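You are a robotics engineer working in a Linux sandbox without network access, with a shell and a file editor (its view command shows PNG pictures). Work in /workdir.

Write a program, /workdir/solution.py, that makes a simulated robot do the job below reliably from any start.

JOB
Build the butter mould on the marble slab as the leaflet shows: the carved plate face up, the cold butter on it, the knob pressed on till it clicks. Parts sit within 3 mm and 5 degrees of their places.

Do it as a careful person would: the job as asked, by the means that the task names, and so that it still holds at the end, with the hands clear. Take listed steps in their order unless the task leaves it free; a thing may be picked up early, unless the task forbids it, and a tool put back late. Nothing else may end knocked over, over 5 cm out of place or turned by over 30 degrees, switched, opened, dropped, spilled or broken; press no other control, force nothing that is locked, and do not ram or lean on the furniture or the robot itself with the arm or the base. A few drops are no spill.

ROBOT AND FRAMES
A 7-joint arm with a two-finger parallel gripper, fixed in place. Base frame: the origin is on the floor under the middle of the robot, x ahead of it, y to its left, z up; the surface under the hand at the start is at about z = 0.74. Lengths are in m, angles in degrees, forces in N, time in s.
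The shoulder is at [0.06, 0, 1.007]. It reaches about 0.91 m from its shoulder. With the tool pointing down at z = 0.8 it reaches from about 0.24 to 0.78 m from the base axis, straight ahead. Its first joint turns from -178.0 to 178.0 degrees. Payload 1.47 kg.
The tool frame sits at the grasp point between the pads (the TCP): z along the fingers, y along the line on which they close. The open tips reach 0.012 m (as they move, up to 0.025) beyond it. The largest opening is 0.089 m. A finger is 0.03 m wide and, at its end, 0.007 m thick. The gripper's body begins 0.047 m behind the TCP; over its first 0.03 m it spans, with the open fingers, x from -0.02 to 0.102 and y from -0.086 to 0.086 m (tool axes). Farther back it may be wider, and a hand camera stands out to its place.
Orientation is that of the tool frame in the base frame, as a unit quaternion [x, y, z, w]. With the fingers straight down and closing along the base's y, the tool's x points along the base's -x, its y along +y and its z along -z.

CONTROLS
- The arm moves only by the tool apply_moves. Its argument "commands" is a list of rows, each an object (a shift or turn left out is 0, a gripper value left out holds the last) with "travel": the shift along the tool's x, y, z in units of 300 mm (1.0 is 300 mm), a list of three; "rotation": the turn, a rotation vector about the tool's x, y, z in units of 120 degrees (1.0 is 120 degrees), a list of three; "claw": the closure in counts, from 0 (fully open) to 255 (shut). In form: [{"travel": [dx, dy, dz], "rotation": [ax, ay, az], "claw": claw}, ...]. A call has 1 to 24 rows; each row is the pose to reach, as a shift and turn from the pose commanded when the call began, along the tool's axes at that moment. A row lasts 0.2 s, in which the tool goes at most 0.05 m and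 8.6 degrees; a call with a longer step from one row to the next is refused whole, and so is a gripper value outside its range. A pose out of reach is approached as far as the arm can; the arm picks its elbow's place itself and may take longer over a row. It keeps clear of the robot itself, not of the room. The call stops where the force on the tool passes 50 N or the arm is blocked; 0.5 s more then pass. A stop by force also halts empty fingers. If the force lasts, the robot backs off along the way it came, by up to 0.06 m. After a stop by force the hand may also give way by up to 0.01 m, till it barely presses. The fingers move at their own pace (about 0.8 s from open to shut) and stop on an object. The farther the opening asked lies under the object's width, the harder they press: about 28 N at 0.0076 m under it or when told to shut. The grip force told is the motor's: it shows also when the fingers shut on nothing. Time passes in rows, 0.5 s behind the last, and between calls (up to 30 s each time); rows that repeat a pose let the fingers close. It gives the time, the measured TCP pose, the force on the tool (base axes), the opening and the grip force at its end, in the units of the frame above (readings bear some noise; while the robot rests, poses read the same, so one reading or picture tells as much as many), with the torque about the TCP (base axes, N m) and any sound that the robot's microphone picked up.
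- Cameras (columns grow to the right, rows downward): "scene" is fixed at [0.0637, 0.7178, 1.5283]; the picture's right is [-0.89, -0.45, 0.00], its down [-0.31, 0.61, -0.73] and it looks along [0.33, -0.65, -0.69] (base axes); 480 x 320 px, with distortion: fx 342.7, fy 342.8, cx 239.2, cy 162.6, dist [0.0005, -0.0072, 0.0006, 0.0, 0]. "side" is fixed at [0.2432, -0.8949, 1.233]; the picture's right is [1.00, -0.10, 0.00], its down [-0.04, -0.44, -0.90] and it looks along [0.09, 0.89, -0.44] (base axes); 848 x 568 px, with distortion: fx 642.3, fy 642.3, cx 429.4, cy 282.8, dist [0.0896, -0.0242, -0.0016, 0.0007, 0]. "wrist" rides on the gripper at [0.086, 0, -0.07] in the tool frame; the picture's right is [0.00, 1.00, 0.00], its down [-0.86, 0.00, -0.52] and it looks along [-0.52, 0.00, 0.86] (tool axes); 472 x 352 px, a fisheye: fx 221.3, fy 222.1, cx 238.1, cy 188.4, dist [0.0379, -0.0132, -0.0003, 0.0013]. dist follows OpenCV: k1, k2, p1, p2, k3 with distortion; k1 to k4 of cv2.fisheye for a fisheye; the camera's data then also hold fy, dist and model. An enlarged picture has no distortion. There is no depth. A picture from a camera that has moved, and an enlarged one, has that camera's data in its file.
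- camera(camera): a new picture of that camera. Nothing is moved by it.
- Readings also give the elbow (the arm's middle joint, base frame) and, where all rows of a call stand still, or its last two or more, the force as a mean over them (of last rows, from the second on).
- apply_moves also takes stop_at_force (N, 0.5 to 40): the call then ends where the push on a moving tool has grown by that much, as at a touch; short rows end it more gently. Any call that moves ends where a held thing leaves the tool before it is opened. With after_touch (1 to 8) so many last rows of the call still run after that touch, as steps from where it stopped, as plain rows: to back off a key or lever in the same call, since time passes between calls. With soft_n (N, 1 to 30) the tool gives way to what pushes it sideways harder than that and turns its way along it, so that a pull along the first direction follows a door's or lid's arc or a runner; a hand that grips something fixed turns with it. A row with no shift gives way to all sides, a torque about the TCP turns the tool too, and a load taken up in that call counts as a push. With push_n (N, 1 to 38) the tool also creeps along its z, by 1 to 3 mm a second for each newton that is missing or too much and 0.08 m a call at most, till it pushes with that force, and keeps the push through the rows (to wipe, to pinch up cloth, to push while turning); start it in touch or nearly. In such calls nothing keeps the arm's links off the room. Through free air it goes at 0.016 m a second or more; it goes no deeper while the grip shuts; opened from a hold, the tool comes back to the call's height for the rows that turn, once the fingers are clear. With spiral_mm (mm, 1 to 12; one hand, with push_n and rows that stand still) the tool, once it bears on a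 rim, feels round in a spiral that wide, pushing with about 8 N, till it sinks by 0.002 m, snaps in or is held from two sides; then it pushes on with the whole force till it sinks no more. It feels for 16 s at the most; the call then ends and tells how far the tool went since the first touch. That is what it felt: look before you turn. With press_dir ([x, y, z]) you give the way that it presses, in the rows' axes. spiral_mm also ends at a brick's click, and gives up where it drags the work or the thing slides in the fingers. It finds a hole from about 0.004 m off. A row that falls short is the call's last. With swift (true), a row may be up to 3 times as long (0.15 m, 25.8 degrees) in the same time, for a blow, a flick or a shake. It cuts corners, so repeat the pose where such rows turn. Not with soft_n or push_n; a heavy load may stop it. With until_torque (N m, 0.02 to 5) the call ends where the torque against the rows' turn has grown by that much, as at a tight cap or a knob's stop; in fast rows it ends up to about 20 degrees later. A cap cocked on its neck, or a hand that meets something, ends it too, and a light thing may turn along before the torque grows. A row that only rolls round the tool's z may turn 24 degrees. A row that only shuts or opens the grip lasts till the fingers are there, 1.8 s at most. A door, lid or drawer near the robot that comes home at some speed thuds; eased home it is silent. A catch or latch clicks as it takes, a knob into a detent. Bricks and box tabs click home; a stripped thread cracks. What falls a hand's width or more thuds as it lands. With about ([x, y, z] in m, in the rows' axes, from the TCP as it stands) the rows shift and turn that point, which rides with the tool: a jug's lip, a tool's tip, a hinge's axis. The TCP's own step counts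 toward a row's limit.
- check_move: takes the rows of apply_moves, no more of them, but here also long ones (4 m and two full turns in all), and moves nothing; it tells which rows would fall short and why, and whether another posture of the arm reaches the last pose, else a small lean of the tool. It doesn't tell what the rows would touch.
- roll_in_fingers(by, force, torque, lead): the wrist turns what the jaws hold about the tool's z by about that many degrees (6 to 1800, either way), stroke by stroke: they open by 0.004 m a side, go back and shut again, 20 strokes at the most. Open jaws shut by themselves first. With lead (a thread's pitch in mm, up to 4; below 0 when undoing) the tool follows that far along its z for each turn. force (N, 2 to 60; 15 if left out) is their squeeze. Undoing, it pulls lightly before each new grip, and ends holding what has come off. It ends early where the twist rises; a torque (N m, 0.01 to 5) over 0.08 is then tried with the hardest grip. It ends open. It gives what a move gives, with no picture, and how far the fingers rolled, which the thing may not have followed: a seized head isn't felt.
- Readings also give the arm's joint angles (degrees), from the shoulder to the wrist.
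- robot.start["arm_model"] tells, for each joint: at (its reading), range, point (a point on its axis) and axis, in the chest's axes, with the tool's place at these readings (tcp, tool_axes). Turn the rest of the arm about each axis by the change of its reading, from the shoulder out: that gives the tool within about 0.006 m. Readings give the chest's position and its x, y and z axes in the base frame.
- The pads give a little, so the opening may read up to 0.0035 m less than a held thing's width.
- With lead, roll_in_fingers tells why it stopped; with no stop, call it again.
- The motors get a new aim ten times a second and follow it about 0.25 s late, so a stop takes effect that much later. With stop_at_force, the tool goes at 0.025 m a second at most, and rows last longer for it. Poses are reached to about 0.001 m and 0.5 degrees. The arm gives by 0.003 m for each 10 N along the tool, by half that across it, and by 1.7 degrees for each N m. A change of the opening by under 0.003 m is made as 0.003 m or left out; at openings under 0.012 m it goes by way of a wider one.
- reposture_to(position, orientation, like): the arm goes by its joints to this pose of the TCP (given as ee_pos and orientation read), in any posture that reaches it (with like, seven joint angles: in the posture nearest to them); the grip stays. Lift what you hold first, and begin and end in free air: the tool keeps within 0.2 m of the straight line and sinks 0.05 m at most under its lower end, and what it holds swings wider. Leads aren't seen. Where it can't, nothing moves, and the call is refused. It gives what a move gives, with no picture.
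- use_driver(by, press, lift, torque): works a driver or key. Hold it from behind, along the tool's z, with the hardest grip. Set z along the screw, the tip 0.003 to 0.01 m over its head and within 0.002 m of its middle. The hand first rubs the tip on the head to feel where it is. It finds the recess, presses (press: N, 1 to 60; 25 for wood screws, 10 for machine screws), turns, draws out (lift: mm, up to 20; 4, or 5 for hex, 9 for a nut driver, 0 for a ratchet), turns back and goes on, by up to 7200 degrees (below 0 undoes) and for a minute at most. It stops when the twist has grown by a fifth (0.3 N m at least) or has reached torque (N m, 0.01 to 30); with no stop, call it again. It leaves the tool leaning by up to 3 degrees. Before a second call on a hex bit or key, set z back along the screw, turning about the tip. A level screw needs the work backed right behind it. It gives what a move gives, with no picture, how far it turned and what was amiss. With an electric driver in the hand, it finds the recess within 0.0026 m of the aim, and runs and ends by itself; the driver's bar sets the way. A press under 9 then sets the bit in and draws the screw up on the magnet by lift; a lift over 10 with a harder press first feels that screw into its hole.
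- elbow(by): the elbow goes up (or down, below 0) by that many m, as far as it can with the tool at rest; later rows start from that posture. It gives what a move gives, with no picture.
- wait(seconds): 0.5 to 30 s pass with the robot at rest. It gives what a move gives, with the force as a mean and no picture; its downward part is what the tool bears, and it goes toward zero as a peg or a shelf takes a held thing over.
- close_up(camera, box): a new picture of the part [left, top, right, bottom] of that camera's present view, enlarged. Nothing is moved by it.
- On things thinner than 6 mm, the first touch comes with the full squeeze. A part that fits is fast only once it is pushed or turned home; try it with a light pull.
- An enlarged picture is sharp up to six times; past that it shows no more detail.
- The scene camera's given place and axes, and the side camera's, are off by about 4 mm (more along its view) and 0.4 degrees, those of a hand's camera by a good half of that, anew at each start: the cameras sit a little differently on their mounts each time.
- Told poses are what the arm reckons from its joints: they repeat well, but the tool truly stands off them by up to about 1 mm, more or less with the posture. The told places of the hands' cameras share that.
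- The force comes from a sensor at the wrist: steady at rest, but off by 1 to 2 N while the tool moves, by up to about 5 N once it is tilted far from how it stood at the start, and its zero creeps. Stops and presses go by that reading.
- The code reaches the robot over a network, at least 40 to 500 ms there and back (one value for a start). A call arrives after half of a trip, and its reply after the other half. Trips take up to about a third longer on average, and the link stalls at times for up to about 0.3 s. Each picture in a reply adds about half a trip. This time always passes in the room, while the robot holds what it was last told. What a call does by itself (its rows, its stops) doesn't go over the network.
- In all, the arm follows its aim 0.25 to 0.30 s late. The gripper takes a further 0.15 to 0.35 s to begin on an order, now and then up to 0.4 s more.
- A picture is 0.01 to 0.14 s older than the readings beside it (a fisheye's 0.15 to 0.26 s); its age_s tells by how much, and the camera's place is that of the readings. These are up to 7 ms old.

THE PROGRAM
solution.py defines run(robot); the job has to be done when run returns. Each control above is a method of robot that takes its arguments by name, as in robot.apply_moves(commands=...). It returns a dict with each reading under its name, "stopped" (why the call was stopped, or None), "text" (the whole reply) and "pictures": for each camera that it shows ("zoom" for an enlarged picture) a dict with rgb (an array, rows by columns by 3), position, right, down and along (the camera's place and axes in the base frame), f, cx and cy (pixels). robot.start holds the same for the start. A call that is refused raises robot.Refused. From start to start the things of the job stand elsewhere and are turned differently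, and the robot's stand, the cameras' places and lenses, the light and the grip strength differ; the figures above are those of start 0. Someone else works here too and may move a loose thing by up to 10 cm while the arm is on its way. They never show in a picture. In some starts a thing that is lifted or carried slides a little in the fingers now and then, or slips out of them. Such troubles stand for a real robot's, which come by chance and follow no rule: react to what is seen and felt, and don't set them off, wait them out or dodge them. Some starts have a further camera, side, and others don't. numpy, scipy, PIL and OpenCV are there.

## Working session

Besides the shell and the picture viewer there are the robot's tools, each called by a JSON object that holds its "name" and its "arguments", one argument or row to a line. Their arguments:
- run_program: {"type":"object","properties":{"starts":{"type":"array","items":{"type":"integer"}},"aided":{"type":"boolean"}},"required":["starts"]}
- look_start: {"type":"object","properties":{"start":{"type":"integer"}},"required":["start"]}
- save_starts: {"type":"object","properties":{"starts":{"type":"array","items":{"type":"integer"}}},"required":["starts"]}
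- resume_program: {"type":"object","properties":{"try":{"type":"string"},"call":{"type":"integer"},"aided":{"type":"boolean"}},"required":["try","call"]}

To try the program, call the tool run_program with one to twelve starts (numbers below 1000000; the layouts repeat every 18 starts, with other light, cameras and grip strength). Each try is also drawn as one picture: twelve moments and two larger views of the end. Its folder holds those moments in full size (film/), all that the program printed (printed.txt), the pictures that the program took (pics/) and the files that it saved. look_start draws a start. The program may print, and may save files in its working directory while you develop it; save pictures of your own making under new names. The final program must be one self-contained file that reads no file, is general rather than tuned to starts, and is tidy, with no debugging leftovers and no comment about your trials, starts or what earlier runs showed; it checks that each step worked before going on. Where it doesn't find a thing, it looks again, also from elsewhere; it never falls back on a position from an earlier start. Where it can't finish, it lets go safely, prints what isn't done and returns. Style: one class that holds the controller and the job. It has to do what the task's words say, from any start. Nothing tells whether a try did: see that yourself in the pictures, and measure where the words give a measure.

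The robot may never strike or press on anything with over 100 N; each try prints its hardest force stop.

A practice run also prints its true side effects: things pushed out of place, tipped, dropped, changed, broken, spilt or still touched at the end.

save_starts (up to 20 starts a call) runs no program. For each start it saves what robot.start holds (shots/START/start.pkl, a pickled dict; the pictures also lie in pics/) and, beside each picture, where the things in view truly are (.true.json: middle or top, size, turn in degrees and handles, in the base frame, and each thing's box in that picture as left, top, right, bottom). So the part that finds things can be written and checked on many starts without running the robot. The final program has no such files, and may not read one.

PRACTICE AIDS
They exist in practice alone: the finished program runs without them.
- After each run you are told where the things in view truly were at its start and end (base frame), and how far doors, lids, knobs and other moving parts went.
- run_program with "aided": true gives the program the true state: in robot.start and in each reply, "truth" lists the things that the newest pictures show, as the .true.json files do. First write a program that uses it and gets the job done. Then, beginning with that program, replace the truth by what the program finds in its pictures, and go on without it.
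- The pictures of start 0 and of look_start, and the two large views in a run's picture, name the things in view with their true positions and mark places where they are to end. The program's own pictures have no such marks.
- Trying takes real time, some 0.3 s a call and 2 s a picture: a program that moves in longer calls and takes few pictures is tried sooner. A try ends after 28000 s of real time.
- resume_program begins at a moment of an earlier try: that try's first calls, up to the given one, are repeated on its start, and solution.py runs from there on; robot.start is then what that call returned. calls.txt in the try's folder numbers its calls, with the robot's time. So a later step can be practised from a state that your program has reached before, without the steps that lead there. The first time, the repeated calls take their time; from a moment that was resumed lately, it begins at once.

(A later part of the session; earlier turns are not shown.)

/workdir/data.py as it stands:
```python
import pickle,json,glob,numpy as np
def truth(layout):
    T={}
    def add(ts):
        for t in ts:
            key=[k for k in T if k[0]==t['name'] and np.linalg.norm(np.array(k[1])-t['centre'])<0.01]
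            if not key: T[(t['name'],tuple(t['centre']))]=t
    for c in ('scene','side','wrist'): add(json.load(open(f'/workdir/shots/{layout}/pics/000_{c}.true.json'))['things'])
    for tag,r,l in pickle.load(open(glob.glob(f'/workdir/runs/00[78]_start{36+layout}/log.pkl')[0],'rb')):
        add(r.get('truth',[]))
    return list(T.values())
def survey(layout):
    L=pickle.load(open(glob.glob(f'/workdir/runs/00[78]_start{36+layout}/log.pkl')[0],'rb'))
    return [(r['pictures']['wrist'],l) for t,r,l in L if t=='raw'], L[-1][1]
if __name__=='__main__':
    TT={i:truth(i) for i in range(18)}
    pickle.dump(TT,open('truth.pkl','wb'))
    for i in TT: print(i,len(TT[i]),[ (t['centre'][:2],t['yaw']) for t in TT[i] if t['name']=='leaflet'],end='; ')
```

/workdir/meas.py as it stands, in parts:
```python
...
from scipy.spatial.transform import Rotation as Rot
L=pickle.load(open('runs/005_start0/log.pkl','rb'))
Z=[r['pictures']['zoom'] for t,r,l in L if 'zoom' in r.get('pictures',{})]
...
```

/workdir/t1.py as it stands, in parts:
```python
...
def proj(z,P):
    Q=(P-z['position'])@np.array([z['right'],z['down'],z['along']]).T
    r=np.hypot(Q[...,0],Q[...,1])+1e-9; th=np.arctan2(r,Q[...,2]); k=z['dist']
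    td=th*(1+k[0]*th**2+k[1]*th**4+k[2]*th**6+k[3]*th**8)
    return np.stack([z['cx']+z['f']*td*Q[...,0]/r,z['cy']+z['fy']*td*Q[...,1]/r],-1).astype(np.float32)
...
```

```bash
mkdir -p /workdir/src; cd /workdir; cat > src/a_head.py <<'EOF'
"""Builds the butter mould on the marble slab in the order of the leaflet.

All things are found in the pictures of the hand camera by fitting edge models to them.
A pose is a 4 x 4 matrix. A thing's frame has its origin in the middle of its underside,
z up, x along its length and y across it, the way in which the fingers close on it.
"""
import itertools
from types import SimpleNamespace

import cv2
import numpy as np
from scipy.spatial.transform import Rotation

MM = 0.001
DEG = np.pi / 180
TABLE_Z = 0.74
SURVEY_Z = 1.15

# Length, width and height of each thing's body, in mm.
SIZE = {"slab": (260, 160, 24), "side": (182, 18, 66), "end": (60, 14, 66),
        "staple": (88, 14, 25), "plate": (102, 50, 12), "butter": (99, 47, 42),
        "block": (102, 50, 24), "knob": (34, 34, 34), "rest": (100, 48, 22),
        "tile": (130, 80, 6), "leaflet": (420, 193, 265)}
COUNT = {"leaflet": 1, "slab": 1, "side": 2, "end": 2, "butter": 1, "block": 1,
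         "knob": 1, "plate": 1, "rest": 1, "staple": 2, "tile": 1}
# Colour of each top face against the counter's: log red/green, log green/blue, log green.
COLOUR = {"slab": (0.19, -0.15, 0.4), "side": (0.35, 0.13, 0.2), "end": (0.39, 0.17, 0.13),
          "staple": (0.43, 0.45, -0.05), "plate": (0.55, 0.2, -0.65), "butter": (0.22, 0.22, 0.5),
          "block": (0.4, 0.2, 0.08), "knob": (0.53, 0.25, -0.5), "rest": (0.58, 0.27, -0.5),
          "tile": (-0.17, -0.39, -0.15), "leaflet": (0.19, -0.12, 0.45)}

# The mould's measures, in mm.
PIN_X, PIN_Y, PIN_HEIGHT = 78.0, 35.0, 18.0
HOLE_X, HOLE_RADIUS = 78.2, 3.7
GROOVE_X, GROOVE_WIDTH, GROOVE_DEPTH = 59.2, 15.4, 5.1
STAPLE_LEG = 16.0
STUD_HEIGHT = 9.0


class ButterMould:
    """The controller and the job."""

EOF
cat > src/b_geom.py <<'EOF'
    # ------------------------------------------------------------------ poses

    @staticmethod
    def pose(shift=(0, 0, 0), turn=(0, 0, 0)):
        """A pose from a shift (m) and a rotation vector (rad)."""
        pose = np.eye(4)
        pose[:3, :3] = Rotation.from_rotvec(np.asarray(turn, float)).as_matrix()
        pose[:3, 3] = shift
        return pose

    @staticmethod
    def between(start, end):
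        """The shift and rotation vector from one pose to another, in the axes of the first."""
        step = np.linalg.inv(start) @ end
        return np.r_[step[:3, 3], Rotation.from_matrix(step[:3, :3]).as_rotvec()]

    @staticmethod
    def apply(pose, points):
        return np.asarray(points) @ pose[:3, :3].T + pose[:3, 3]

    @staticmethod
    def unit(vectors):
        return vectors / (np.linalg.norm(vectors, axis=-1, keepdims=True) + 1e-12)

    @staticmethod
    def yaw(pose):
        return np.arctan2(-pose[0, 1], pose[1, 1])

    @staticmethod
    def lean(pose):
        return np.arccos(np.clip(pose[2, 2], -1, 1))

    @staticmethod
    def raised(pose, height):
        pose = pose.copy()
        pose[2, 3] += height
        return pose

    def hand_pose(self, position, yaw, tilt=0.0):
        """Fingers down, the camera's side towards yaw, the tips swung that way by tilt."""
        return (self.pose(position, (0, 0, yaw)) @ self.pose(turn=(np.pi, 0, 0))
                @ self.pose(turn=(0, tilt, 0)))

    # ------------------------------------------------------------------ models
    # An edge sample is a row: the point on the axis of the edge's rounding, the tangent, the
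    # normals of its two faces, the rounding's radius, and its weights as outline and as crease.

    def edge(self, start, end, first, second, radius=0.0, crease=1.0, spacing=4.0):
        start, end, first, second = (np.array(v, float) for v in (start, end, first, second))
        length = np.linalg.norm(end - start)
        count = max(2, int(round(length / spacing)))
        margin = min(radius + 0.5, 0.25 * length)
        tangent = (end - start) / length
        along = margin + (np.arange(count) + 0.5) / count * (length - 2 * margin)
        inset = radius * (first + second) / (1 + first @ second)
        return [[*(start + s * tangent - inset), *tangent, *first, *second, radius, 1.0, crease]
                for s in along]

    def prism(self, outline, bottom, top, radius, crease=1.0, spacing=4.0):
        """The edges of an upright prism with an anticlockwise outline."""
        rows = []
        for before, start, end in zip(np.roll(outline, 1, 0), outline, np.roll(outline, -1, 0)):
            incoming, outgoing = self.unit(start - before), self.unit(end - start)
            outward = (outgoing[1], -outgoing[0], 0)
            rows += self.edge((*start, top), (*end, top), outward, (0, 0, 1), radius, crease, spacing)
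            rows += self.edge((*start, bottom), (*end, bottom), outward, (0, 0, -1), radius,
                              crease, 2 * spacing)
            if incoming[0] * outgoing[1] - incoming[1] * outgoing[0] > 0:
                rows += self.edge((*start, bottom), (*start, top), (incoming[1], -incoming[0], 0),
                                  outward, radius, 0.5 * crease, 1.5 * spacing)
        return rows

    def ring(self, centre, ring_radius, first, second, radius=0.0, crease=1.0, count=12):
        """A level circular edge; its faces' normals are given as slopes in degrees."""
        rows = []
        for angle in (np.arange(count) + 0.5) * 2 * np.pi / count:
            out = np.array([np.cos(angle), np.sin(angle), 0])
            normals = [out * np.cos(s * DEG) + (0, 0, np.sin(s * DEG)) for s in (first, second)]
            rows.append([*(centre + ring_radius * out), -out[1], out[0], 0, *normals[0],
                         *normals[1], radius, 1.0, crease])
        return rows

    def shaft(self, x, y, bottom, top, radius, count=5):
        """The outline of an upright cylinder."""
        return [[x, y, z, 0, 0, 1, a, 0, 0, 0, b, 0, radius, 1.0, 0.0]
                for a, b in itertools.product((-1, 1), repeat=2)
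                for z in bottom + (np.arange(count) + 0.5) / count * (top - bottom)]

    def pin(self, x, y, bottom, height, radius):
        shoulder = bottom + height - 2.0
        return (self.shaft(x, y, bottom, shoulder, radius, int(height / 2))
                + self.ring((x, y, bottom), radius, -90, 0)
                + self.ring((x, y, shoulder), radius, 0, 37, crease=0.0)
                + self.ring((x, y, bottom + height), radius - 1.5, 37, 90, crease=0.0))

    def build_model(self, kind):
        """Edge samples, and boxes (lowest and highest corner) that fill the thing."""
        length, width, height = SIZE[kind]
        x, y = length / 2, width / 2
        outline = np.array([(-x, -y), (x, -y), (x, y), (-x, y)])
        boxes = [((-x, -y, 0), (x, y, height))]
        if kind == "side":
            near, far = GROOVE_X - GROOVE_WIDTH / 2, GROOVE_X + GROOVE_WIDTH / 2
            floor = GROOVE_DEPTH - y
            notches = [point for a, b in ((-far, -near), (near, far))
                       for point in ((a, -y), (a, floor), (b, floor), (b, -y))]
            rows = self.prism(np.vstack([outline[:1], notches, outline[1:]]), 0, height, 0.0)
            for hole in (-HOLE_X, HOLE_X):
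                rows += self.ring((hole, 0, height), HOLE_RADIUS, 90, 90)
            boxes = [((-x, floor, 0), (x, y, height))]
            boxes += [((a, -y, 0), (b, y, height)) for a, b in ((-x, -far), (-near, near), (far, x))]
        elif kind == "slab":
            rows = self.prism(outline, 0, height, 2.5, 0.2, 10.0)
            for a, b in itertools.product((-PIN_X, PIN_X), (-PIN_Y, PIN_Y)):
                rows += self.pin(a, b, height, PIN_HEIGHT, 3.0)
        elif kind == "staple":
            rows = self.prism(outline, STAPLE_LEG, height, 1.0, 0.3, 2.5)
            boxes = [((-x, -y, STAPLE_LEG), (x, y, height))]
            for leg in (-PIN_Y, PIN_Y):
                rows += self.shaft(leg, 0, 2, STAPLE_LEG, 3.0)
                boxes.append(((leg - 2, -2, 0), (leg + 2, 2, STAPLE_LEG)))
        elif kind == "knob":
            rows = (self.ring((0, 0, 28), 11, 0, 90, 6.0, 0.0, 36)
                    + self.ring((0, 0, 23), 12, -90, 0, 5.0, 0.0, 36)
                    + self.shaft(0, 0, 23, 28, 17.0, 3) + self.shaft(0, 0, 0, 11, 11.0)
                    + self.ring((0, 0, 0), 11, -90, 0, count=16))
            boxes = [((-7, -7, 0), (7, 7, 33)), ((-14, -8, 19), (14, 8, 32)),
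                     ((-8, -14, 19), (8, 14, 32))]
        elif kind == "leaflet":
            corners = np.array([(-x, -y, 3), (x, -y, 3), (x, y, height), (-x, y, height)])
            face = self.unit(np.array([0, -height, width]))
            rows = [row for a, b in zip(corners, np.roll(corners, -1, 0))
                    for row in self.edge(a, b, face, face, spacing=12.0)]
            boxes = [((-x, -y + width * k / 24, 0), (x, y, height * k / 24)) for k in range(1, 24)]
        else:
            radius, crease = {"butter": (2.0, 0.3), "rest": (2.0, 0.3)}.get(kind, (0.4, 1.0))
            rows = self.prism(outline, 0, height, radius, crease, 3.0)
            if kind == "block":
                rows += self.pin(0, 0, height, STUD_HEIGHT, 3.5)
        rows = np.array(rows, float)
        return SimpleNamespace(
            points=rows[:, :3] * MM, tangents=rows[:, 3:6], first=rows[:, 6:9], second=rows[:, 9:12],
            radii=rows[:, 12] * MM, outline=rows[:, 13], crease=rows[:, 14],
            boxes=np.array(boxes, float) * MM, size=np.array(SIZE[kind]) * MM)

    @staticmethod
    def tip_depth(opening):
        """How far the fingertips reach beyond the TCP; the fingers swing on 55 mm links."""
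        return np.sqrt(0.055 ** 2 - (opening / 2 - 0.009) ** 2) - 0.0298

    def hand_boxes(self, opening):
        """Boxes in the tool frame that hold the fingers and the gripper's body."""
        tip, half = self.tip_depth(opening) / MM, opening / 2 / MM
        finger = [((-15.5, half, tip - 14), (15.5, half + 8, tip)),
                  ((-16, half, tip - 30), (16, half + 11, tip - 14)),
                  ((-16, half, tip - 42), (16, half + 18, tip - 30)),
                  ((-17, half, tip - 56), (17, half + 33, tip - 42)),
                  ((-20, min(half, 10), -100), (20, max(half + 42, 62), tip - 56))]
        mirrored = [((a[0], -b[1], a[2]), (b[0], -a[1], b[2])) for a, b in finger]
        return np.array(finger + mirrored + [((-38, -55, -150), (38, 55, -47))]) * MM

EOF
cat > src/c_vision.py <<'EOF'
    # ------------------------------------------------------------------ pictures

    def make_view(self, picture):
        """A picture with its camera, the hand as it stood, and colours against the counter's."""
        rgb = picture["rgb"].astype(np.float32)
        sample = rgb[::3, ::3].reshape(-1, 3)
        green = sample[(sample[:, 1] > 1.05 * sample[:, 0]) & (sample[:, 1] > 1.06 * sample[:, 2])
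                       & (sample[:, 1] > 40)]
        if len(green) > 0.15 * len(sample) and "dist" in picture:
            self.counter_colour = np.median(green, axis=0)
        told = np.eye(4)
        axes = np.array([picture[name] for name in ("right", "down", "along")]).T
        told[:3, :3] = Rotation.from_matrix(axes).as_matrix()
        told[:3, 3] = picture["position"]
        red, green, blue = cv2.split(np.log((rgb + 4) / (self.counter_colour + 4)).astype(np.float32))
        colours = cv2.merge([red - green, green - blue, green])
        red, green, blue = cv2.split(np.log(rgb / self.counter_colour + 0.5).astype(np.float32))
        features = cv2.merge([2.5 * (red - green), 1.5 * (green - blue), (red + green + blue) / 3])
        return SimpleNamespace(picture=picture, told=told, tool=self.tool, opening=self.opening,
                               colours=colours, features=features)

    def camera_pose(self, view):
        return view.told @ self.mount_fix

    @staticmethod
    def pixels(lens, points):
        """Pixels of points that are given in the camera's frame."""
        off_axis = np.hypot(points[..., 0], points[..., 1]) + 1e-12
        angle = np.arctan2(off_axis, points[..., 2])
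        if lens.get("model") == "fisheye":
            radius = angle * np.polyval([*lens["dist"][::-1], 1], angle ** 2)
        else:
            radius = np.tan(np.minimum(angle, 1.5))
        scale = radius / off_axis
        return np.stack([lens["cx"] + lens["f"] * scale * points[..., 0],
                         lens["cy"] + lens.get("fy", lens["f"]) * scale * points[..., 1]], axis=-1)

    def project(self, view, points):
        """Pixels of points in the base frame, and which of them lie in the picture."""
        local = self.apply(np.linalg.inv(self.camera_pose(view)), points)
        pixels = self.pixels(view.picture, local)
        rows, columns = view.features.shape[:2]
        inside = ((self.unit(local)[..., 2] > 0.5) & (pixels > 2).all(-1)
                  & (pixels < (columns - 3, rows - 3)).all(-1))
        return pixels.astype(np.float32), inside

    def hidden(self, points, eye, pose, boxes, grow):
        """Which points lie behind the boxes of a thing, seen from the eye."""
        inverse = np.linalg.inv(pose)
        eye = self.apply(inverse, eye)
        rays = (self.apply(inverse, points) - eye)[:, None] + 1e-12
        low, high = (boxes[:, 0] - grow - eye) / rays, (boxes[:, 1] + grow - eye) / rays
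        enter, leave = np.minimum(low, high).max(-1), np.maximum(low, high).min(-1)
        return ((enter < leave) & (leave > 0) & (enter < 0.995)).any(-1)

    def in_sight(self, view, points, others):
        """Which points neither the hand nor the other things cover."""
        eye = self.camera_pose(view)[:3, 3]
        seen = ~self.hidden(points, eye, view.tool, self.hand_boxes(view.opening), 1.5 * MM)
        for other in others:
            seen &= ~self.hidden(points, eye, other.pose, self.models[other.kind].boxes, 0.0)
        return seen

    # ------------------------------------------------------------------ fitting

    def edge_profiles(self, kind, pose, view, others, reach):
        """The edge strength across each visible edge sample, within reach (m) of it.

        Also gives how a shift and turn of the thing, and of the camera on its mount,
        move each sample across its edge, and the size of a pixel there.
        """
        model, camera = self.models[kind], self.camera_pose(view)
        to_eye = self.unit(self.apply(np.linalg.inv(pose), camera[:3, 3]) - model.points)
        facing = np.stack([(model.first * to_eye).sum(1), (model.second * to_eye).sum(1)])
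        both = facing.min(0) > 0
        middle = self.unit(model.first + model.second)
        grazing = self.unit(np.cross(model.tangents, to_eye))
        grazing *= np.sign((grazing * middle).sum(1))[:, None]
        local = model.points + model.radii[:, None] * np.where(both[:, None], middle, grazing)
        weights = np.where(both, model.crease, model.outline) * (facing.max(0) > 0)
        weights *= np.abs((model.tangents * to_eye).sum(1)) < 0.985
        points = self.apply(pose, local)
        keep = np.flatnonzero((weights > 0) & self.project(view, points)[1])
        keep = keep[self.in_sight(view, points[keep], others)
                    & ~self.hidden(points[keep], camera[:3, 3], pose, model.boxes, -1.0 * MM)]
        if len(keep) == 0:
            return None
        local, relative = local[keep], np.linalg.inv(camera) @ pose
        seen = self.apply(relative, local)
        pixels = self.pixels(view.picture, seen)
        slope = np.stack([self.pixels(view.picture, seen + 1e-5 * axis) - pixels
                          for axis in np.eye(3)], axis=-1) / 1e-5
        along = self.unit(np.einsum("nij,nj->ni", slope, model.tangents[keep] @ relative[:3, :3].T))
        across = along[:, ::-1] * (1, -1)
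        normal = np.einsum("ni,nij->nj", across, slope)
        pixel = 1 / np.linalg.norm(normal, axis=1)
        normal = self.unit(normal)
        own = normal @ relative[:3, :3]
        jacobian = np.hstack([own, np.cross(local, own), -normal, -np.cross(seen, normal)])

        offsets = np.arange(-STEPS - 1, STEPS + 2) * reach / STEPS
        blur = max(0.6, 0.8 * reach / STEPS / np.median(pixel))
        image = cv2.GaussianBlur(view.features, (0, 0), blur)
        line = pixels[:, None] + across[:, None] * (offsets / pixel[:, None])[..., None]
        profile = sum(cv2.remap(image, (line + tap * along[:, None]).astype(np.float32), None,
                                cv2.INTER_CUBIC, borderMode=cv2.BORDER_REPLICATE)
                      for tap in (-1.5, 0, 1.5)) / 3
        gradient = np.linalg.norm(profile[:, 2:] - profile[:, :-2], axis=-1)
        contrast = gradient * (pixel * np.hypot(blur, 0.8) * 1.25 * STEPS / reach)[:, None]
        return contrast, jacobian, weights[keep], pixel

    def gather(self, kind, pose, views, others, reach):
        found = [self.edge_profiles(kind, pose, view, others, reach) for view in views]
        found = [f for f in found if f is not None]
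        return [np.concatenate(column) for column in zip(*found)] if found else None

    @staticmethod
    def nearest_edges(contrast, reach, width):
        """The offset (m) and strength of the best edge of each profile, nearer ones preferred."""
        left, centre, right = contrast[:, :-2], contrast[:, 1:-1], contrast[:, 2:]
        steps = np.arange(-STEPS + 1, STEPS)
        strength = np.where((centre >= left) & (centre > right), centre / (centre + 0.15), 0)
        best = (strength * np.exp(-0.5 * (steps * reach / STEPS / width[:, None]) ** 2)).argmax(1)
        rows = np.arange(len(best))
        left, centre, right = left[rows, best], centre[rows, best], right[rows, best]
        fraction = np.clip(0.5 * (right - left) / (2 * centre - left - right + 1e-9), -0.5, 0.5)
        return (steps[best] + fraction) * reach / STEPS, strength[rows, best]

    def fit(self, kind, guess, views, spread, others=(), reach=5 * MM, fit_mount=False):
        """The pose near a guess that best explains the edges in the views.

        spread tells how far the guess may be off, along and about its axes (mm and degrees).
        The result's support is the share of the visible edges that the pictures show.
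        """
        spread = np.array(spread) * np.repeat([MM, DEG], 3)
        lever = self.models[kind].size[[2, 0, 0]] / 2
        limit = np.minimum(2 * spread, np.r_[[reach] * 3, 0.8 * reach / lever])
        pose, result = guess, SimpleNamespace(kind=kind, pose=guess, support=0.0, samples=0)
        found = self.gather(kind, pose, views, others, 1.5 * reach)
        if found is None:
            return result
        contrast, jacobian, weights, pixel = found
        some = np.arange(0, len(weights), 1 + len(weights) // 500)
        merit = weights[some, None] * contrast[some] / (contrast[some] + 0.15)
        step = np.zeros(6)
        for scale in (1.0, 0.4, 0.15):
            trials = step + self.trials * limit * scale
            columns = np.rint(trials @ jacobian[some, :6].T * STEPS / (1.5 * reach)).astype(int)
            score = merit[np.arange(len(some)), np.clip(columns + STEPS, 0, 2 * STEPS)].mean(1)
            step = trials[(score - 0.004 * ((trials / spread) ** 2).sum(1)).argmax()]
        pose = pose @ self.pose(step[:3], step[3:])

        grain = max(np.median(pixel), 0.15 * MM)
        for window in (max(0.3 * reach, 2 * grain), max(0.15 * reach, 1.5 * grain),
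                       1.5 * grain, 1.5 * grain):
            found = self.gather(kind, pose, views, others, 3 * window)
            if found is None:
                return result
            contrast, jacobian, weights, pixel = found
            width = window * np.maximum(pixel, 0.15 * MM) / grain
            offsets, strength = self.nearest_edges(contrast, 3 * window, width)
            free = 12 if fit_mount else 6
            prior = np.r_[spread, MOUNT_SPREAD][:free] ** -2.0
            away = np.r_[self.between(guess, pose), self.between(np.eye(4), self.mount_fix)][:free]
            jacobian, step = jacobian[:, :free], np.zeros(free)
            for _ in range(4):
                misses = (offsets - jacobian @ step) / (0.6 * width)
                trust = weights * strength ** 2 / (1 + misses ** 2) ** 2 / (2 * pixel + 0.3 * MM) ** 2
                step = np.linalg.solve(jacobian.T * trust @ jacobian + np.diag(prior),
                                       jacobian.T @ (trust * offsets) - prior * away)
            pose = pose @ self.pose(step[:3], step[3:6])
            if fit_mount:
                self.mount_fix = self.mount_fix @ self.pose(step[6:9], step[9:])
        misses = (offsets - jacobian @ step) / (0.6 * pixel + 0.35 * MM)
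        shown = np.clip((strength - 0.2) / 0.3, 0, 1) * np.exp(-0.5 * misses ** 2)
        result.pose, result.samples = pose, len(weights)
        result.support = float(weights @ shown / (weights.sum() + 5))
        return result

    # ------------------------------------------------------------------ finding things

    @staticmethod
    def likeness(colours, kind):
        """How well colours suit a thing's top face, from 0 to 1."""
        tolerance = (0.12, 0.25, 0.5) if kind == "staple" else (0.11, 0.14, 0.33)
        return np.exp(-0.5 * (((colours - COLOUR[kind]) / tolerance) ** 2).sum(-1))

    def candidates(self, kind, views, low, high, count):
        """Poses between two corners on the counter where the views show a fitting top face."""
        length, width, height = self.models[kind].size
        cell = 4 * MM if length > 0.2 else 2 * MM
        if kind == "leaflet":
            width, height = 0.03, 0.02
        xs, ys = np.arange(low[0], high[0], cell), np.arange(low[1], high[1], cell)
        grid = np.stack([*np.meshgrid(xs, ys), np.full((len(ys), len(xs)), TABLE_Z + height)], -1)
        total, seen = np.zeros(grid.shape[:2]), np.zeros(grid.shape[:2])
        for view in views:
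            pixels, inside = self.project(view, grid)
            coarse = grid[::4, ::4]
            free = self.in_sight(view, coarse.reshape(-1, 3), ()).reshape(coarse.shape[:2])
            inside &= np.kron(free, np.ones((4, 4), bool))[:len(ys), :len(xs)]
            total += inside * self.likeness(cv2.remap(view.colours, pixels, None, cv2.INTER_LINEAR), kind)
            seen += inside
        evidence = (total / (seen + 0.2)).astype(np.float32)

        border = 4 * cell
        half = int((np.hypot(length, width) / 2 + 2 * border) / cell)
        across, up = np.meshgrid(*[np.arange(-half, half + 1) * cell] * 2)
        yaws = np.arange(0, 360 if kind == "leaflet" else 180, 4 if length > 0.15 else 6) * DEG
        scores = []
        for yaw in yaws[:1] if kind == "knob" else yaws:
            x, y = across * np.cos(yaw) + up * np.sin(yaw), up * np.cos(yaw) - across * np.sin(yaw)
            outside = np.maximum(np.abs(x) - length / 2, np.abs(y) - width / 2)
            if kind == "knob":
                outside = np.hypot(x, y) - length / 2
            face, rim = outside < 0, (outside > 0) & (outside < border)
            if kind == "leaflet":
                rim &= y < width / 2
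            ends = rim & (np.abs(x) > length / 2) & (np.abs(y) < width / 2)
            kernel = face / face.sum() - 0.6 * rim / rim.sum() - 0.3 * ends / max(ends.sum(), 1)
            scores.append(cv2.filter2D(evidence, -1, kernel.astype(np.float32),
                                       borderType=cv2.BORDER_CONSTANT))
        best, best_yaw = np.max(scores, axis=0), yaws[np.argmax(scores, axis=0)]
        poses = []
        while len(poses) < count and best.max() > 0.08:
            row, column = np.unravel_index(best.argmax(), best.shape)
            pose = self.pose((xs[column], ys[row], TABLE_Z), (0, 0, best_yaw[row, column]))
            local = self.apply(np.linalg.inv(pose), grid)
            best[(np.abs(local[..., 0]) < length / 2 + cell) & (np.abs(local[..., 1]) < width / 2 + 3 * cell)] = 0
            if kind == "leaflet":
                pose = pose @ self.pose((0, (self.models[kind].size[1] - width) / 2, 0))
            poses.append(pose)
        return poses

    def face_colours(self, thing, views):
        """The colours at spots on a thing's top face: views by spots by channels."""
        size = self.models[thing.kind].size
        spots = np.array([(x, y, 1) for x in np.linspace(-0.33, 0.33, 15)
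                          for y in np.linspace(-0.22, 0.22, 7)]) * size
        if thing.kind == "leaflet":
            spots = np.array([(x, -0.5 + z, z) for x in np.linspace(-0.48, 0.48, 15)
                              for z in np.linspace(0.02, 0.1, 7)]) * size
        spots, colours = self.apply(thing.pose, spots), []
        for view in views:
            pixels, inside = self.project(view, spots)
            if inside.all() and self.in_sight(view, spots, ()).all():
                colours.append(cv2.remap(view.colours, pixels[None], None, cv2.INTER_LINEAR)[0])
        return np.array(colours).reshape(-1, len(spots), 3)

    def rate(self, thing, views):
        """How surely a fitted thing is there, by its edges, its colour and the plate's carving."""
        colours = self.face_colours(thing, views)
        if len(colours) == 0:
            return 0.0
        suits = np.percentile(self.likeness(colours, thing.kind).mean(1), 70)
        rating = thing.support * min(1.0, suits / 0.45)
        if thing.kind in ("plate", "rest"):
            lightness = colours[..., 2].reshape(len(colours), 15, 7)
            carved = np.median(np.abs(np.diff(lightness, axis=1)).mean((1, 2))) > 0.08
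            rating *= 1.0 if carved == (thing.kind == "plate") else 0.4
        return rating

    def fit_loose(self, kind, guess, views, others=(), reach=5 * MM):
        """Fits a thing that stands on the counter, or partly on another thing."""
        spread = (10, 10, 4, 6, 6, 8) if kind in ("butter", "staple") else (10, 10, 1.5, 0.3, 0.3, 8)
        if kind == "knob":
            spread = (10, 10, 1.0, 0.3, 0.3, 0.1)
        guesses = [guess, guess @ self.pose(turn=(0, 0, np.pi))] if kind == "side" else [guess]
        fits = [self.fit(kind, g, views, spread, others, reach) for g in guesses]
        thing = max(fits, key=lambda f: f.support)
        thing.rating = self.rate(thing, views)
        return thing

    def overlap(self, thing, other):
        """Whether two things would take up the same room."""
        for a, b in ((thing, other), (other, thing)):
            points = np.array(list(itertools.product((-0.35, -0.17, 0, 0.17, 0.35), (-0.2, 0, 0.2), (0.5, 0.8))))
            if a.kind != "leaflet":
                local = self.apply(np.linalg.inv(b.pose) @ a.pose, points * self.models[a.kind].size)
                boxes = self.models[b.kind].boxes
                if ((local[:, None] > boxes[:, 0]) & (local[:, None] < boxes[:, 1])).all(-1).any():
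                    return True
        return False

    def detect(self, wanted, views, low, high, known=()):
        """The best-rated things of the wanted kinds and numbers between two corners."""
        fits = []
        for kind, count in wanted.items():
            for guess in self.candidates(kind, views, low, high, count + 3):
                reach = 12 * MM if kind == "leaflet" else 5 * MM
                thing = self.fit_loose(kind, guess, views, known, reach)
                fits.append(self.fit_loose(kind, thing.pose, views, known, 0.6 * reach))
        found = []
        for thing in sorted(fits, key=lambda f: -f.rating):
            if (thing.rating > MIN_RATING
                    and sum(f.kind == thing.kind for f in found) < wanted[thing.kind]
                    and not any(self.overlap(thing, other) for other in [*found, *known])):
                found.append(thing)
        self.all_fits = fits
        return found

EOF
python3 - <<'EOF'
s=open('/workdir/src/a_head.py').read()
s=s.replace('''

class ButterMould:''','''
STEPS = 12  # samples to each side of an edge
MOUNT_SPREAD = (3 * MM,) * 3 + (0.3 * DEG,) * 3
MIN_RATING = 0.2


class ButterMould:''')
open('/workdir/src/a_head.py','w').write(s)
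EOF
cat > off.py <<'EOF'
import numpy as np, cv2, pickle, glob
from scipy.spatial.transform import Rotation
src=''.join(open(f).read() for f in sorted(glob.glob('/workdir/src/[a-y]_*.py')))
exec(compile(src,'all','exec'))
NAME={'marble slab':'slab','grooved side':'side','end board':'end','brass staple':'staple','carved plate':'plate','cold butter':'butter','pressing block':'block','wooden knob':'knob','leaflet':'leaflet','butter tile':'tile','staple rest':'rest'}
def mk():
    b=ButterMould.__new__(ButterMould)
    b.models={k:b.build_model(k) for k in SIZE}; b.mount_fix=np.eye(4); b.counter_colour=np.array([105,122,98.],np.float32)
    b.trials=np.vstack([np.zeros(6),np.random.default_rng(0).uniform(-1,1,(1500,6))])
    return b
def view(b,pic,l):
    T=np.eye(4); T[:3,:3]=Rotation.from_quat(l['orientation']).as_matrix(); T[:3,3]=l['ee_pos']
    b.tool=T; b.opening=l['width']; return b.make_view(pic)
def tpose(b,t):
    k=NAME[t['name']]; yaw=t['yaw']+(90 if k in('end','staple') else 0)
    return k,b.pose([*t['centre'][:2],t['centre'][2]-t['size'][2]/2],[0,0,np.radians(yaw)])
def draw(b,v,things,sc=1,others=()):
    im=cv2.resize(v.picture['rgb'][...,::-1].copy(),None,fx=sc,fy=sc,interpolation=cv2.INTER_CUBIC)
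    for t in things:
        model=b.models[t.kind]; camera=b.camera_pose(v); pose=t.pose
        to_eye=b.unit(b.apply(np.linalg.inv(pose),camera[:3,3])-model.points)
        facing=np.stack([(model.first*to_eye).sum(1),(model.second*to_eye).sum(1)]); both=facing.min(0)>0
        middle=b.unit(model.first+model.second); g=b.unit(np.cross(model.tangents,to_eye)); g*=np.sign((g*middle).sum(1))[:,None]
        P=b.apply(pose,model.points+model.radii[:,None]*np.where(both[:,None],middle,g))
        w=np.where(both,model.crease,model.outline)*(facing.max(0)>0)
        u,ok=b.project(v,P); ok&=(w>0)&b.in_sight(v,P,[o for o in list(things)+list(others) if o is not t])&~b.hidden(P,camera[:3,3],pose,model.boxes,-.001)
        for p in u[ok]: cv2.circle(im,tuple(int(x) for x in ((p+.5)*sc-.5)*16),12,(255,0,255),-1,cv2.LINE_AA,4)
    return im
EOF
cat > t3.py <<'EOF'
from off import *
import data,sys,time
TT=pickle.load(open('truth.pkl','rb'))
for i in map(int,sys.argv[1:]):
    b=mk(); V,_=data.survey(i); views=[view(b,p,l) for p,l in V]
    t0=time.time()
    F=b.detect(COUNT,views,(-0.2,-0.1) if i==1 else (0.15,-0.75),(0.9,0.95) if i==1 else (1.0,0.75))
    out=[]; true=[]
    for t in TT[i]:
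        k,P=tpose(b,t); c=[f for f in F if f.kind==k]
        cen=lambda f:b.apply(f.pose,[0,0,t['size'][2]/2])
        f=min(c,key=lambda f:np.linalg.norm(cen(f)-t['centre'])) if c else None
        if f is None or np.linalg.norm(cen(f)-t['centre'])>0.02: out.append(f'**{k} MISSED'); continue
        true.append(f)
        e=(cen(f)-t['centre'])*1000; dy=(np.degrees(b.yaw(f.pose)-b.yaw(P))+(180 if k=='side' else 90))%(360 if k=='side' else 180)-(180 if k=='side' else 90)
        if k=='knob': dy=0
        out.append(f"{k[:4]} {f.rating:.2f}"+(f"[{e.round(0)} {dy:.0f}]" if np.abs(e).max()>4.5 or abs(dy)>3 else ''))
    false=sorted([f for f in b.all_fits if not any(g.kind==f.kind and np.linalg.norm(g.pose[:2,3]-f.pose[:2,3])<0.03 for g in true)],key=lambda f:-f.rating)[:2]
    print(i,f'{time.time()-t0:.0f}s',' '.join(out),'| false',[(f.kind,round(float(f.rating),2)) for f in false],flush=True)
    cv2.imwrite('v/a.png',np.hstack([draw(b,views[j],F,2) for j in (2,4)]))
EOF
python3 t3.py 0 7
```

```text
0 19s slab 0.69 side 0.75 end 0.74 stap 0.84[[ 0. -6. -3.] -0] side 0.72 end 0.77 **staple MISSED plat 0.66 butt 0.75[[-0. -5. -1.] -0] bloc 0.64 **knob MISSED leaf 0.55 rest 0.67 tile 0.63[[ 2. -5. -2.] 1] | false [('staple', 0.48), ('end', 0.48)]
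7 19s slab 0.69 side 0.79 end 0.75 stap 0.75 side 0.76 end 0.78 **staple MISSED plat 0.69[[-1.  3. -5.] 1] butt 0.66[[-2.  3. -7.] -2] bloc 0.72 knob 0.64 tile 0.66[[-2.  2. -6.] -0] **rest MISSED leaf 0.52 | false [('rest', 0.67), ('staple', 0.54)]
```

View /workdir/v/a.png

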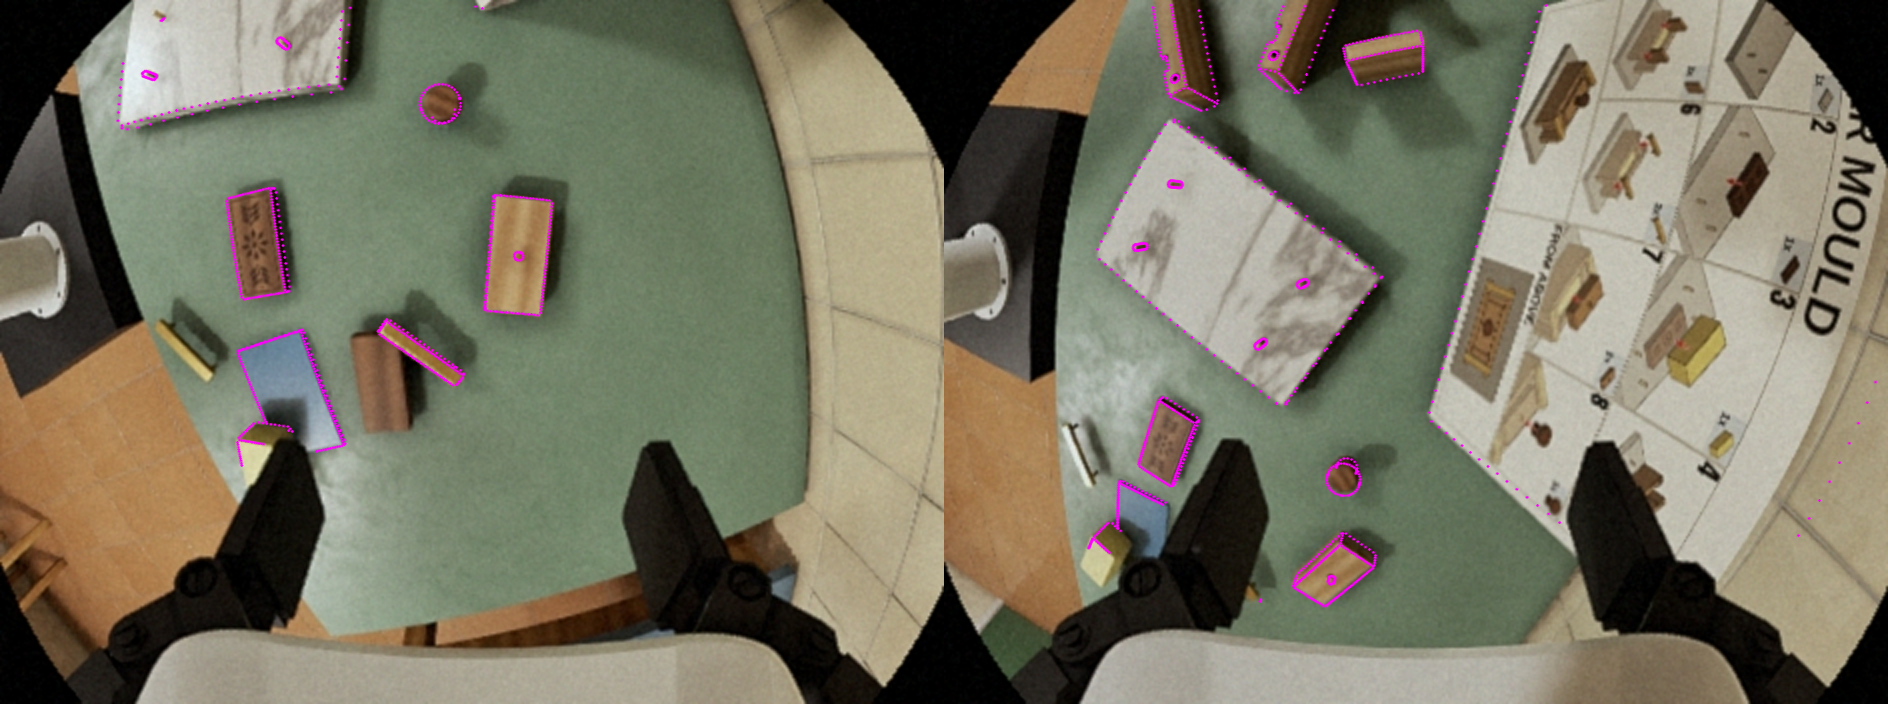

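```bash
cd /workdir; python3 - <<'EOF'
s=open('src/c_vision.py').read()
a=s.index('    @staticmethod\n    def likeness'); b=s.index('        border = 4 * cell')
s=s[:a]+'''    @staticmethod
    def likeness(colours, kind):
        """How well colours suit a thing's top face, from 0 to 1. Brass may also glare."""
        def near(colour, tolerance):
            return np.exp(-0.5 * (((colours - colour) / tolerance) ** 2).sum(-1))
        if kind == "staple":
            return np.maximum(near(COLOUR[kind], (0.12, 0.25, 0.5)), near(GLARE, (0.08, 0.25, 0.2)))
        return near(COLOUR[kind], (0.11, 0.14, 0.33))

    def evidence(self, views, grid, judge):
        """The mean over the views of a judgement of the colour at each point of a grid."""
        total, seen = np.zeros(grid.shape[:2]), np.zeros(grid.shape[:2])
        coarse = grid[::4, ::4]
        for view in views:
            pixels, inside = self.project(view, grid)
            free = self.in_sight(view, coarse.reshape(-1, 3), ()).reshape(coarse.shape[:2])
            inside &= np.kron(free, np.ones((4, 4), bool))[:grid.shape[0], :grid.shape[1]]
            total += inside * judge(cv2.remap(view.colours, pixels, None, cv2.INTER_LINEAR))
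            seen += inside
        return (total / (seen + 0.2)).astype(np.float32)

    @staticmethod
    def grid(low, high, cell, height):
        xs, ys = np.arange(low[0], high[0], cell), np.arange(low[1], high[1], cell)
        return np.stack([*np.meshgrid(xs, ys), np.full((len(ys), len(xs)), TABLE_Z + height)], -1)

    def find_counter(self, views):
        """The outline of the counter's green top, as far as the views show it."""
        grid = self.grid((-1, -1), (1, 1), 0.01, 0.0)
        green = self.evidence(views, grid, lambda c: (np.abs(c) < (0.09, 0.14, 0.7)).all(-1)) > 0.45
        _, labels, stats, _ = cv2.connectedComponentsWithStats(
            cv2.morphologyEx(green.astype(np.uint8), cv2.MORPH_OPEN, np.ones((3, 3), np.uint8)))
        if len(stats) < 2:
            raise Unfinished("the counter is not in view")
        points = grid[labels == 1 + stats[1:, cv2.CC_STAT_AREA].argmax()][:, :2]
        return cv2.convexHull(points.astype(np.float32))[:, 0]

    def on_counter(self, points, margin=0.0):
        sides = self.unit(np.roll(self.counter, -1, 0) - self.counter)
        inward = sides[:, ::-1] * (-1, 1)
        return (points[..., :2] @ inward.T - (self.counter * inward).sum(1)).min(-1) > margin

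    def candidates(self, kind, views, low, high, count, known):
        """Poses between two corners on the counter where the views show a fitting top face."""
        length, width, height = self.models[kind].size
        cell = 4 * MM if length > 0.2 else 2 * MM
        if kind == "leaflet":
            width, height = 0.03, 0.02
        grid = self.grid(low, high, cell, height)
        evidence = self.evidence(views, grid, lambda colours: self.likeness(colours, kind))
        free = self.on_counter(grid)
        for other in known:
            if other.kind != "tile":
                local = np.abs(self.apply(np.linalg.inv(other.pose), grid))
                free &= (local[..., :2] > self.models[other.kind].size[:2] / 2).any(-1)
        evidence *= free

'''+s[b:]
s=s.replace('''self.pose((xs[column], ys[row], TABLE_Z), (0, 0, best_yaw[row, column]))''','''self.pose((*grid[row, column, :2], TABLE_Z), (0, 0, best_yaw[row, column]))''')
a=s.index('    def detect(')
s=s[:a]+'''    def detect(self, wanted, views, low, high, known=()):
        """The best-rated things of the wanted kinds and numbers between two corners."""
        def choose(least):
            chosen = []
            for thing in sorted(fits, key=lambda f: -f.rating):
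                if (thing.rating > least
                        and sum(c.kind == thing.kind for c in chosen) < wanted[thing.kind]
                        and not any(self.overlap(thing, other) for other in [*chosen, *known])):
                    chosen.append(thing)
            return chosen

        fits = []
        for kind, count in wanted.items():
            sure = [*known, *choose(SURE_RATING if kind != "staple" else MIN_RATING)]
            reach = 12 * MM if kind == "leaflet" else 5 * MM
            for guess in self.candidates(kind, views, low, high, count + 2, sure):
                apart = [other for other in sure if other.kind != "tile"]
                thing = self.fit_loose(kind, guess, views, apart, reach)
                fits.append(self.fit_loose(kind, thing.pose, views, apart, 0.6 * reach))
        self.all_fits = fits
        return choose(MIN_RATING)

'''
open('src/c_vision.py','w').write(s)
s=open('src/a_head.py').read()
s=s.replace('MIN_RATING = 0.2\n','MIN_RATING, SURE_RATING = 0.3, 0.6\n').replace('''
# The mould's measures''','''GLARE = (0.17, 0.0, 0.65)

# The mould's measures''').replace('''class ButterMould:''','''Unfinished = RuntimeError


class ButterMould:''')
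open('src/a_head.py','w').write(s)
s=open('t3.py').read()
s=s.replace("F=b.detect(COUNT,views,(-0.2,-0.1) if i==1 else (0.15,-0.75),(0.9,0.95) if i==1 else (1.0,0.75))","b.counter=b.find_counter(views); F=b.detect(COUNT,views,b.counter.min(0),b.counter.max(0))").replace("np.abs(e).max()>4.5","np.abs(e).max()>7")
open('t3.py','w').write(s)
EOF
export OMP_NUM_THREADS=1 OPENBLAS_NUM_THREADS=1; (python3 t3.py 0 1 2 3 4 5 6 7 8 > o1.txt 2>&1 &  python3 t3.py 9 10 11 12 13 14 15 16 17 > o2.txt 2>&1; wait); cat o1.txt o2.txt
```

```text
0 17s slab 0.69 side 0.75 end 0.74 stap 0.84 side 0.71 end 0.77 stap 0.73 plat 0.66 butt 0.76 bloc 0.64 **knob MISSED leaf 0.55 rest 0.67 tile 0.68 | false [('knob', 0.45), ('knob', 0.4)]
1 23s slab 0.84 side 0.72 end 0.66 stap 0.81 side 0.80 end 0.81 stap 0.82 plat 0.81 butt 0.75 bloc 0.71 knob 0.74 **tile MISSED rest 0.81 leaf 0.68 | false [('staple', 0.57), ('staple', 0.54)]
2 16s slab 0.66 side 0.71 end 0.75 **staple MISSED side 0.77 end 0.73 stap 0.82 plat 0.76 butt 0.79 bloc 0.64 knob 0.63 **leaflet MISSED tile 0.79 rest 0.75 | false [('staple', 0.85), ('staple', 0.78)]
3 17s slab 0.72 side 0.78 end 0.74 stap 0.81 side 0.60[[13. -1.  4.] -0] end 0.78 stap 0.82 plat 0.71 butt 0.83 bloc 0.80 knob 0.63 tile 0.81 rest 0.77 leaf 0.56 | false [('block', 0.5), ('block', 0.45)]
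4 18s slab 0.82 side 0.80 end 0.73 stap 0.86 side 0.80 end 0.83 stap 0.83 plat 0.82 butt 0.79 bloc 0.85 knob 0.76 tile 0.82 rest 0.85 leaf 0.65 | false [('knob', 0.46), ('end', 0.42)]
5 18s slab 0.89 side 0.81 end 0.85 stap 0.85 side 0.84 end 0.86 stap 0.85 plat 0.80 butt 0.90 bloc 0.83 knob 0.78 tile 0.86 rest 0.85 leaf 0.72 | false [('block', 0.46), ('end', 0.41)]
6 18s slab 0.87 side 0.85 end 0.83 stap 0.84 side 0.81 end 0.87 stap 0.87 plat 0.80 butt 0.86 bloc 0.85 knob 0.79 leaf 0.69 tile 0.34 rest 0.84 | false [('staple', 0.6), ('knob', 0.46)]
7 17s slab 0.69 side 0.79 end 0.77 stap 0.75 side 0.76 end 0.78 stap 0.73 plat 0.69 butt 0.66 bloc 0.73 knob 0.64 tile 0.71 rest 0.68 leaf 0.52 | false [('knob', 0.51), ('block', 0.45)]
8 17s slab 0.77 side 0.71 end 0.76 stap 0.85 side 0.73 end 0.73 stap 0.86 plat 0.63 butt 0.69 bloc 0.70 knob 0.55 leaf 0.57 rest 0.69 tile 0.78 | false [('end', 0.51), ('staple', 0.5)]
9 17s slab 0.81 side 0.82 end 0.72 stap 0.84 side 0.70 end 0.72 stap 0.86[[-0. -0. -7.] -1] plat 0.75 butt 0.82[[ 0.  0. -8.] -0] bloc 0.79 **knob MISSED **leaflet MISSED tile 0.80[[-1.  0. -7.] 1] rest 0.82 | false [('knob', 0.63), ('leaflet', 0.58)]
10 18s slab 0.81 side 0.73 end 0.73 stap 0.80 side 0.72 end 0.76 stap 0.82 plat 0.75 butt 0.82 bloc 0.68 knob 0.65 tile 0.82 rest 0.79 leaf 0.61 | false [('staple', 0.74), ('rest', 0.37)]
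11 18s slab 0.87 side 0.84 end 0.80 **staple MISSED side 0.85 end 0.87 stap 0.88 plat 0.86 butt 0.88 bloc 0.83 knob 0.80 tile 0.88 rest 0.86 **leaflet MISSED | false [('staple', 0.9), ('staple', 0.83)]
12 18s slab 0.76 side 0.73 end 0.67 stap 0.80 side 0.73 end 0.70 stap 0.79 plat 0.83 butt 0.88 bloc 0.79 knob 0.75 leaf 0.57 rest 0.82 tile 0.84 | false [('block', 0.46), ('knob', 0.44)]
13 15s slab 0.76 side 0.80 end 0.79 stap 0.87 side 0.83 end 0.83 stap 0.83 plat 0.81 butt 0.83 bloc 0.76 knob 0.77 tile 0.50 rest 0.85 **leaflet MISSED | false [('staple', 0.61), ('end', 0.51)]
14 18s slab 0.79 side 0.77 end 0.82 stap 0.84 side 0.80 end 0.82 stap 0.83 plat 0.84 butt 0.86 bloc 0.76 knob 0.74 leaf 0.59 rest 0.83 tile 0.68 | false [('knob', 0.52), ('block', 0.52)]
15 19s slab 0.79 side 0.73 end 0.83 stap 0.81 side 0.79 end 0.84 stap 0.81 plat 0.81 butt 0.82 bloc 0.79 knob 0.78 rest 0.80 tile 0.84 leaf 0.62 | false [('knob', 0.45), ('end', 0.43)]
16 18s slab 0.86 side 0.83 end 0.85 stap 0.82 side 0.84 end 0.85 stap 0.83 plat 0.84 butt 0.88 bloc 0.80 knob 0.78 tile 0.84 rest 0.81 leaf 0.65 | false [('knob', 0.51), ('side', 0.43)]
17 18s slab 0.54 side 0.61 end 0.65 stap 0.70 side 0.67 end 0.61[[-2.  3.  2.] 4] stap 0.81 plat 0.67 butt 0.66 bloc 0.64 knob 0.53 leaf 0.52 rest 0.67 **tile MISSED | false [('knob', 0.51), ('knob', 0.43)]
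```

```bash
cd /workdir; cat > t4.py <<'EOF'
from off import *
import off
np.set_printoptions(precision=2,suppress=True,linewidth=150)
TT=pickle.load(open('truth.pkl','rb'))
L=pickle.load(open('runs/005_start0/log.pkl','rb'))
b=mk()
Z=[(t,view(b,list(r['pictures'].values())[0],l)) for t,r,l in L if r.get('pictures')]
T=[tpose(b,t) for t in TT[0]]
P=[p for k,p in T if k=='slab'][0]
V=[v for t,v in Z if t in('slab','pins')]
f=b.fit('slab',P,V,(10,10,.3,.1,.1,3),fit_mount=True)
for it in range(3):
    f=b.fit('slab',P@b.pose([*b.between(P,f.pose)[:2],0],[0,0,b.between(P,f.pose)[5]]),V,(10,10,.3,.1,.1,3),reach=.003,fit_mount=True)
    print(f.support,b.between(P,f.pose)/np.repeat([MM,DEG],3),b.between(np.eye(4),b.mount_fix)/np.repeat([MM,DEG],3))
slab=f
rows=np.array(b.pin(0,0,24,18,3.0),float)
b.models['pin']=SimpleNamespace(points=rows[:, :3] * MM, tangents=rows[:, 3:6], first=rows[:, 6:9], second=rows[:, 9:12],radii=rows[:, 12] * MM, outline=rows[:, 13], crease=rows[:, 14],boxes=np.array([[[-1,-1,0],[1,1,40]]])*MM,size=np.array([6,6,42])*MM)
for a in(-78,78):
  for c in(-35,35):
    g=slab.pose@b.pose([a*MM,c*MM,0]); 
    print(a,c,[ (b.between(slab.pose,b.fit('pin',g,[v],(3,3,.01,.01,.01,.01),reach=.002).pose)[:2]/MM) for t,v in Z if t=='pins'], b.between(slab.pose,b.fit('pin',g,V,(3,3,3,.01,.01,.01),reach=.002).pose)[:3]/MM)
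ims=[draw(b,V[1],[slab]),draw(b,V[2],[slab])]
for t,v in Z:
    if t in NAME:
        k=NAME[t]; ax=v.told[:3,3]
        P=min([p for kk,p in T if kk==k],key=lambda p:np.linalg.norm(p[:3,3]-ax))
        f=b.fit_loose(k,P,[v]); f=b.fit(k,f.pose,[v],(3,3,5,3,3,3),reach=.002)
        print(k,round(f.support,2),b.between(P,f.pose)/np.repeat([MM,DEG],3))
        if k in('knob','staple','butter'): ims.append(draw(b,v,[f]))
cv2.imwrite('v/a.png',np.vstack([np.hstack(ims[:4]),np.hstack(ims[4:8])]))
EOF
python3 t4.py
```

```text
0.8834022577622858 [ 0.66  0.19  0.03 -0.01  0.   -0.12] [-0.8  -0.09  3.24  0.01 -0.03 -0.01]
0.8836097474629229 [ 0.66  0.19  0.03 -0.02  0.   -0.12] [-0.81 -0.1   3.22  0.01 -0.03 -0.01]
0.8829355338144287 [ 0.66  0.19  0.03 -0.01  0.   -0.12] [-0.82 -0.08  3.23  0.01 -0.03 -0.01]
-78 -35 [array([-78.01, -35.07]), array([-77.98, -35.01]), array([-77.98, -34.73]), array([-78.  , -35.12])] [-78.1  -34.98  -0.23]
-78 35 [array([-78.2 ,  35.09]), array([-78.14,  35.11]), array([-78.15,  35.13]), array([-77.99,  34.88])] [-78.14  35.09  -0.  ]
78 -35 [array([ 78.05, -35.03]), array([ 77.93, -34.79]), array([ 77.89, -34.53]), array([ 78.08, -35.15])] [ 78.06 -34.98  -0.28]
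78 35 [array([77.98, 35.05]), array([78.02, 35.39]), array([77.8 , 35.49]), array([77.88, 35.05])] [78.05 35.05 -0.08]
side 0.95 [ 0.06 -0.08 -0.73 -0.1   0.07 -0.22]
side 0.93 [ 0.88 -0.29  0.12  0.11 -0.27 -0.41]
side 0.95 [ 0.46  0.14 -0.34 -0.15 -0.19  0.29]
side 0.93 [ 0.52  0.77 -0.37  0.21 -0.43  0.22]
end 0.93 [ 1.29 -1.76  1.11 -0.03  0.03 -0.47]
end 0.0 [ 0. -0.  0.  0.  0.  0.]
block 0.95 [-0.76  0.19  0.61  0.1   0.12  0.51]
block 0.95 [-1.26  0.11  0.86  0.06  0.08  0.62]
knob 0.81 [-0.72 -0.32  0.51 -0.02  0.03  0.01]
knob 0.84 [-0.77 -1.17  0.43  0.07 -0.04 -0.01]
staple 0.93 [-0.16  1.12 -0.09  1.82 -0.13 -0.33]
staple 0.94 [-1.33  0.85 -0.98 -0.03 -0.71 -0.48]
plate 0.95 [-0.35  0.61 -0.15 -0.18  0.24  0.48]
plate 0.95 [-0.4  -0.71 -0.07 -0.55  0.03  0.25]
butter 0.9 [ 0.79  0.7  -0.19  2.64 -3.35  0.41]
butter 0.91 [ 1.18  1.38 -0.09  2.18 -4.06 -0.01]
```

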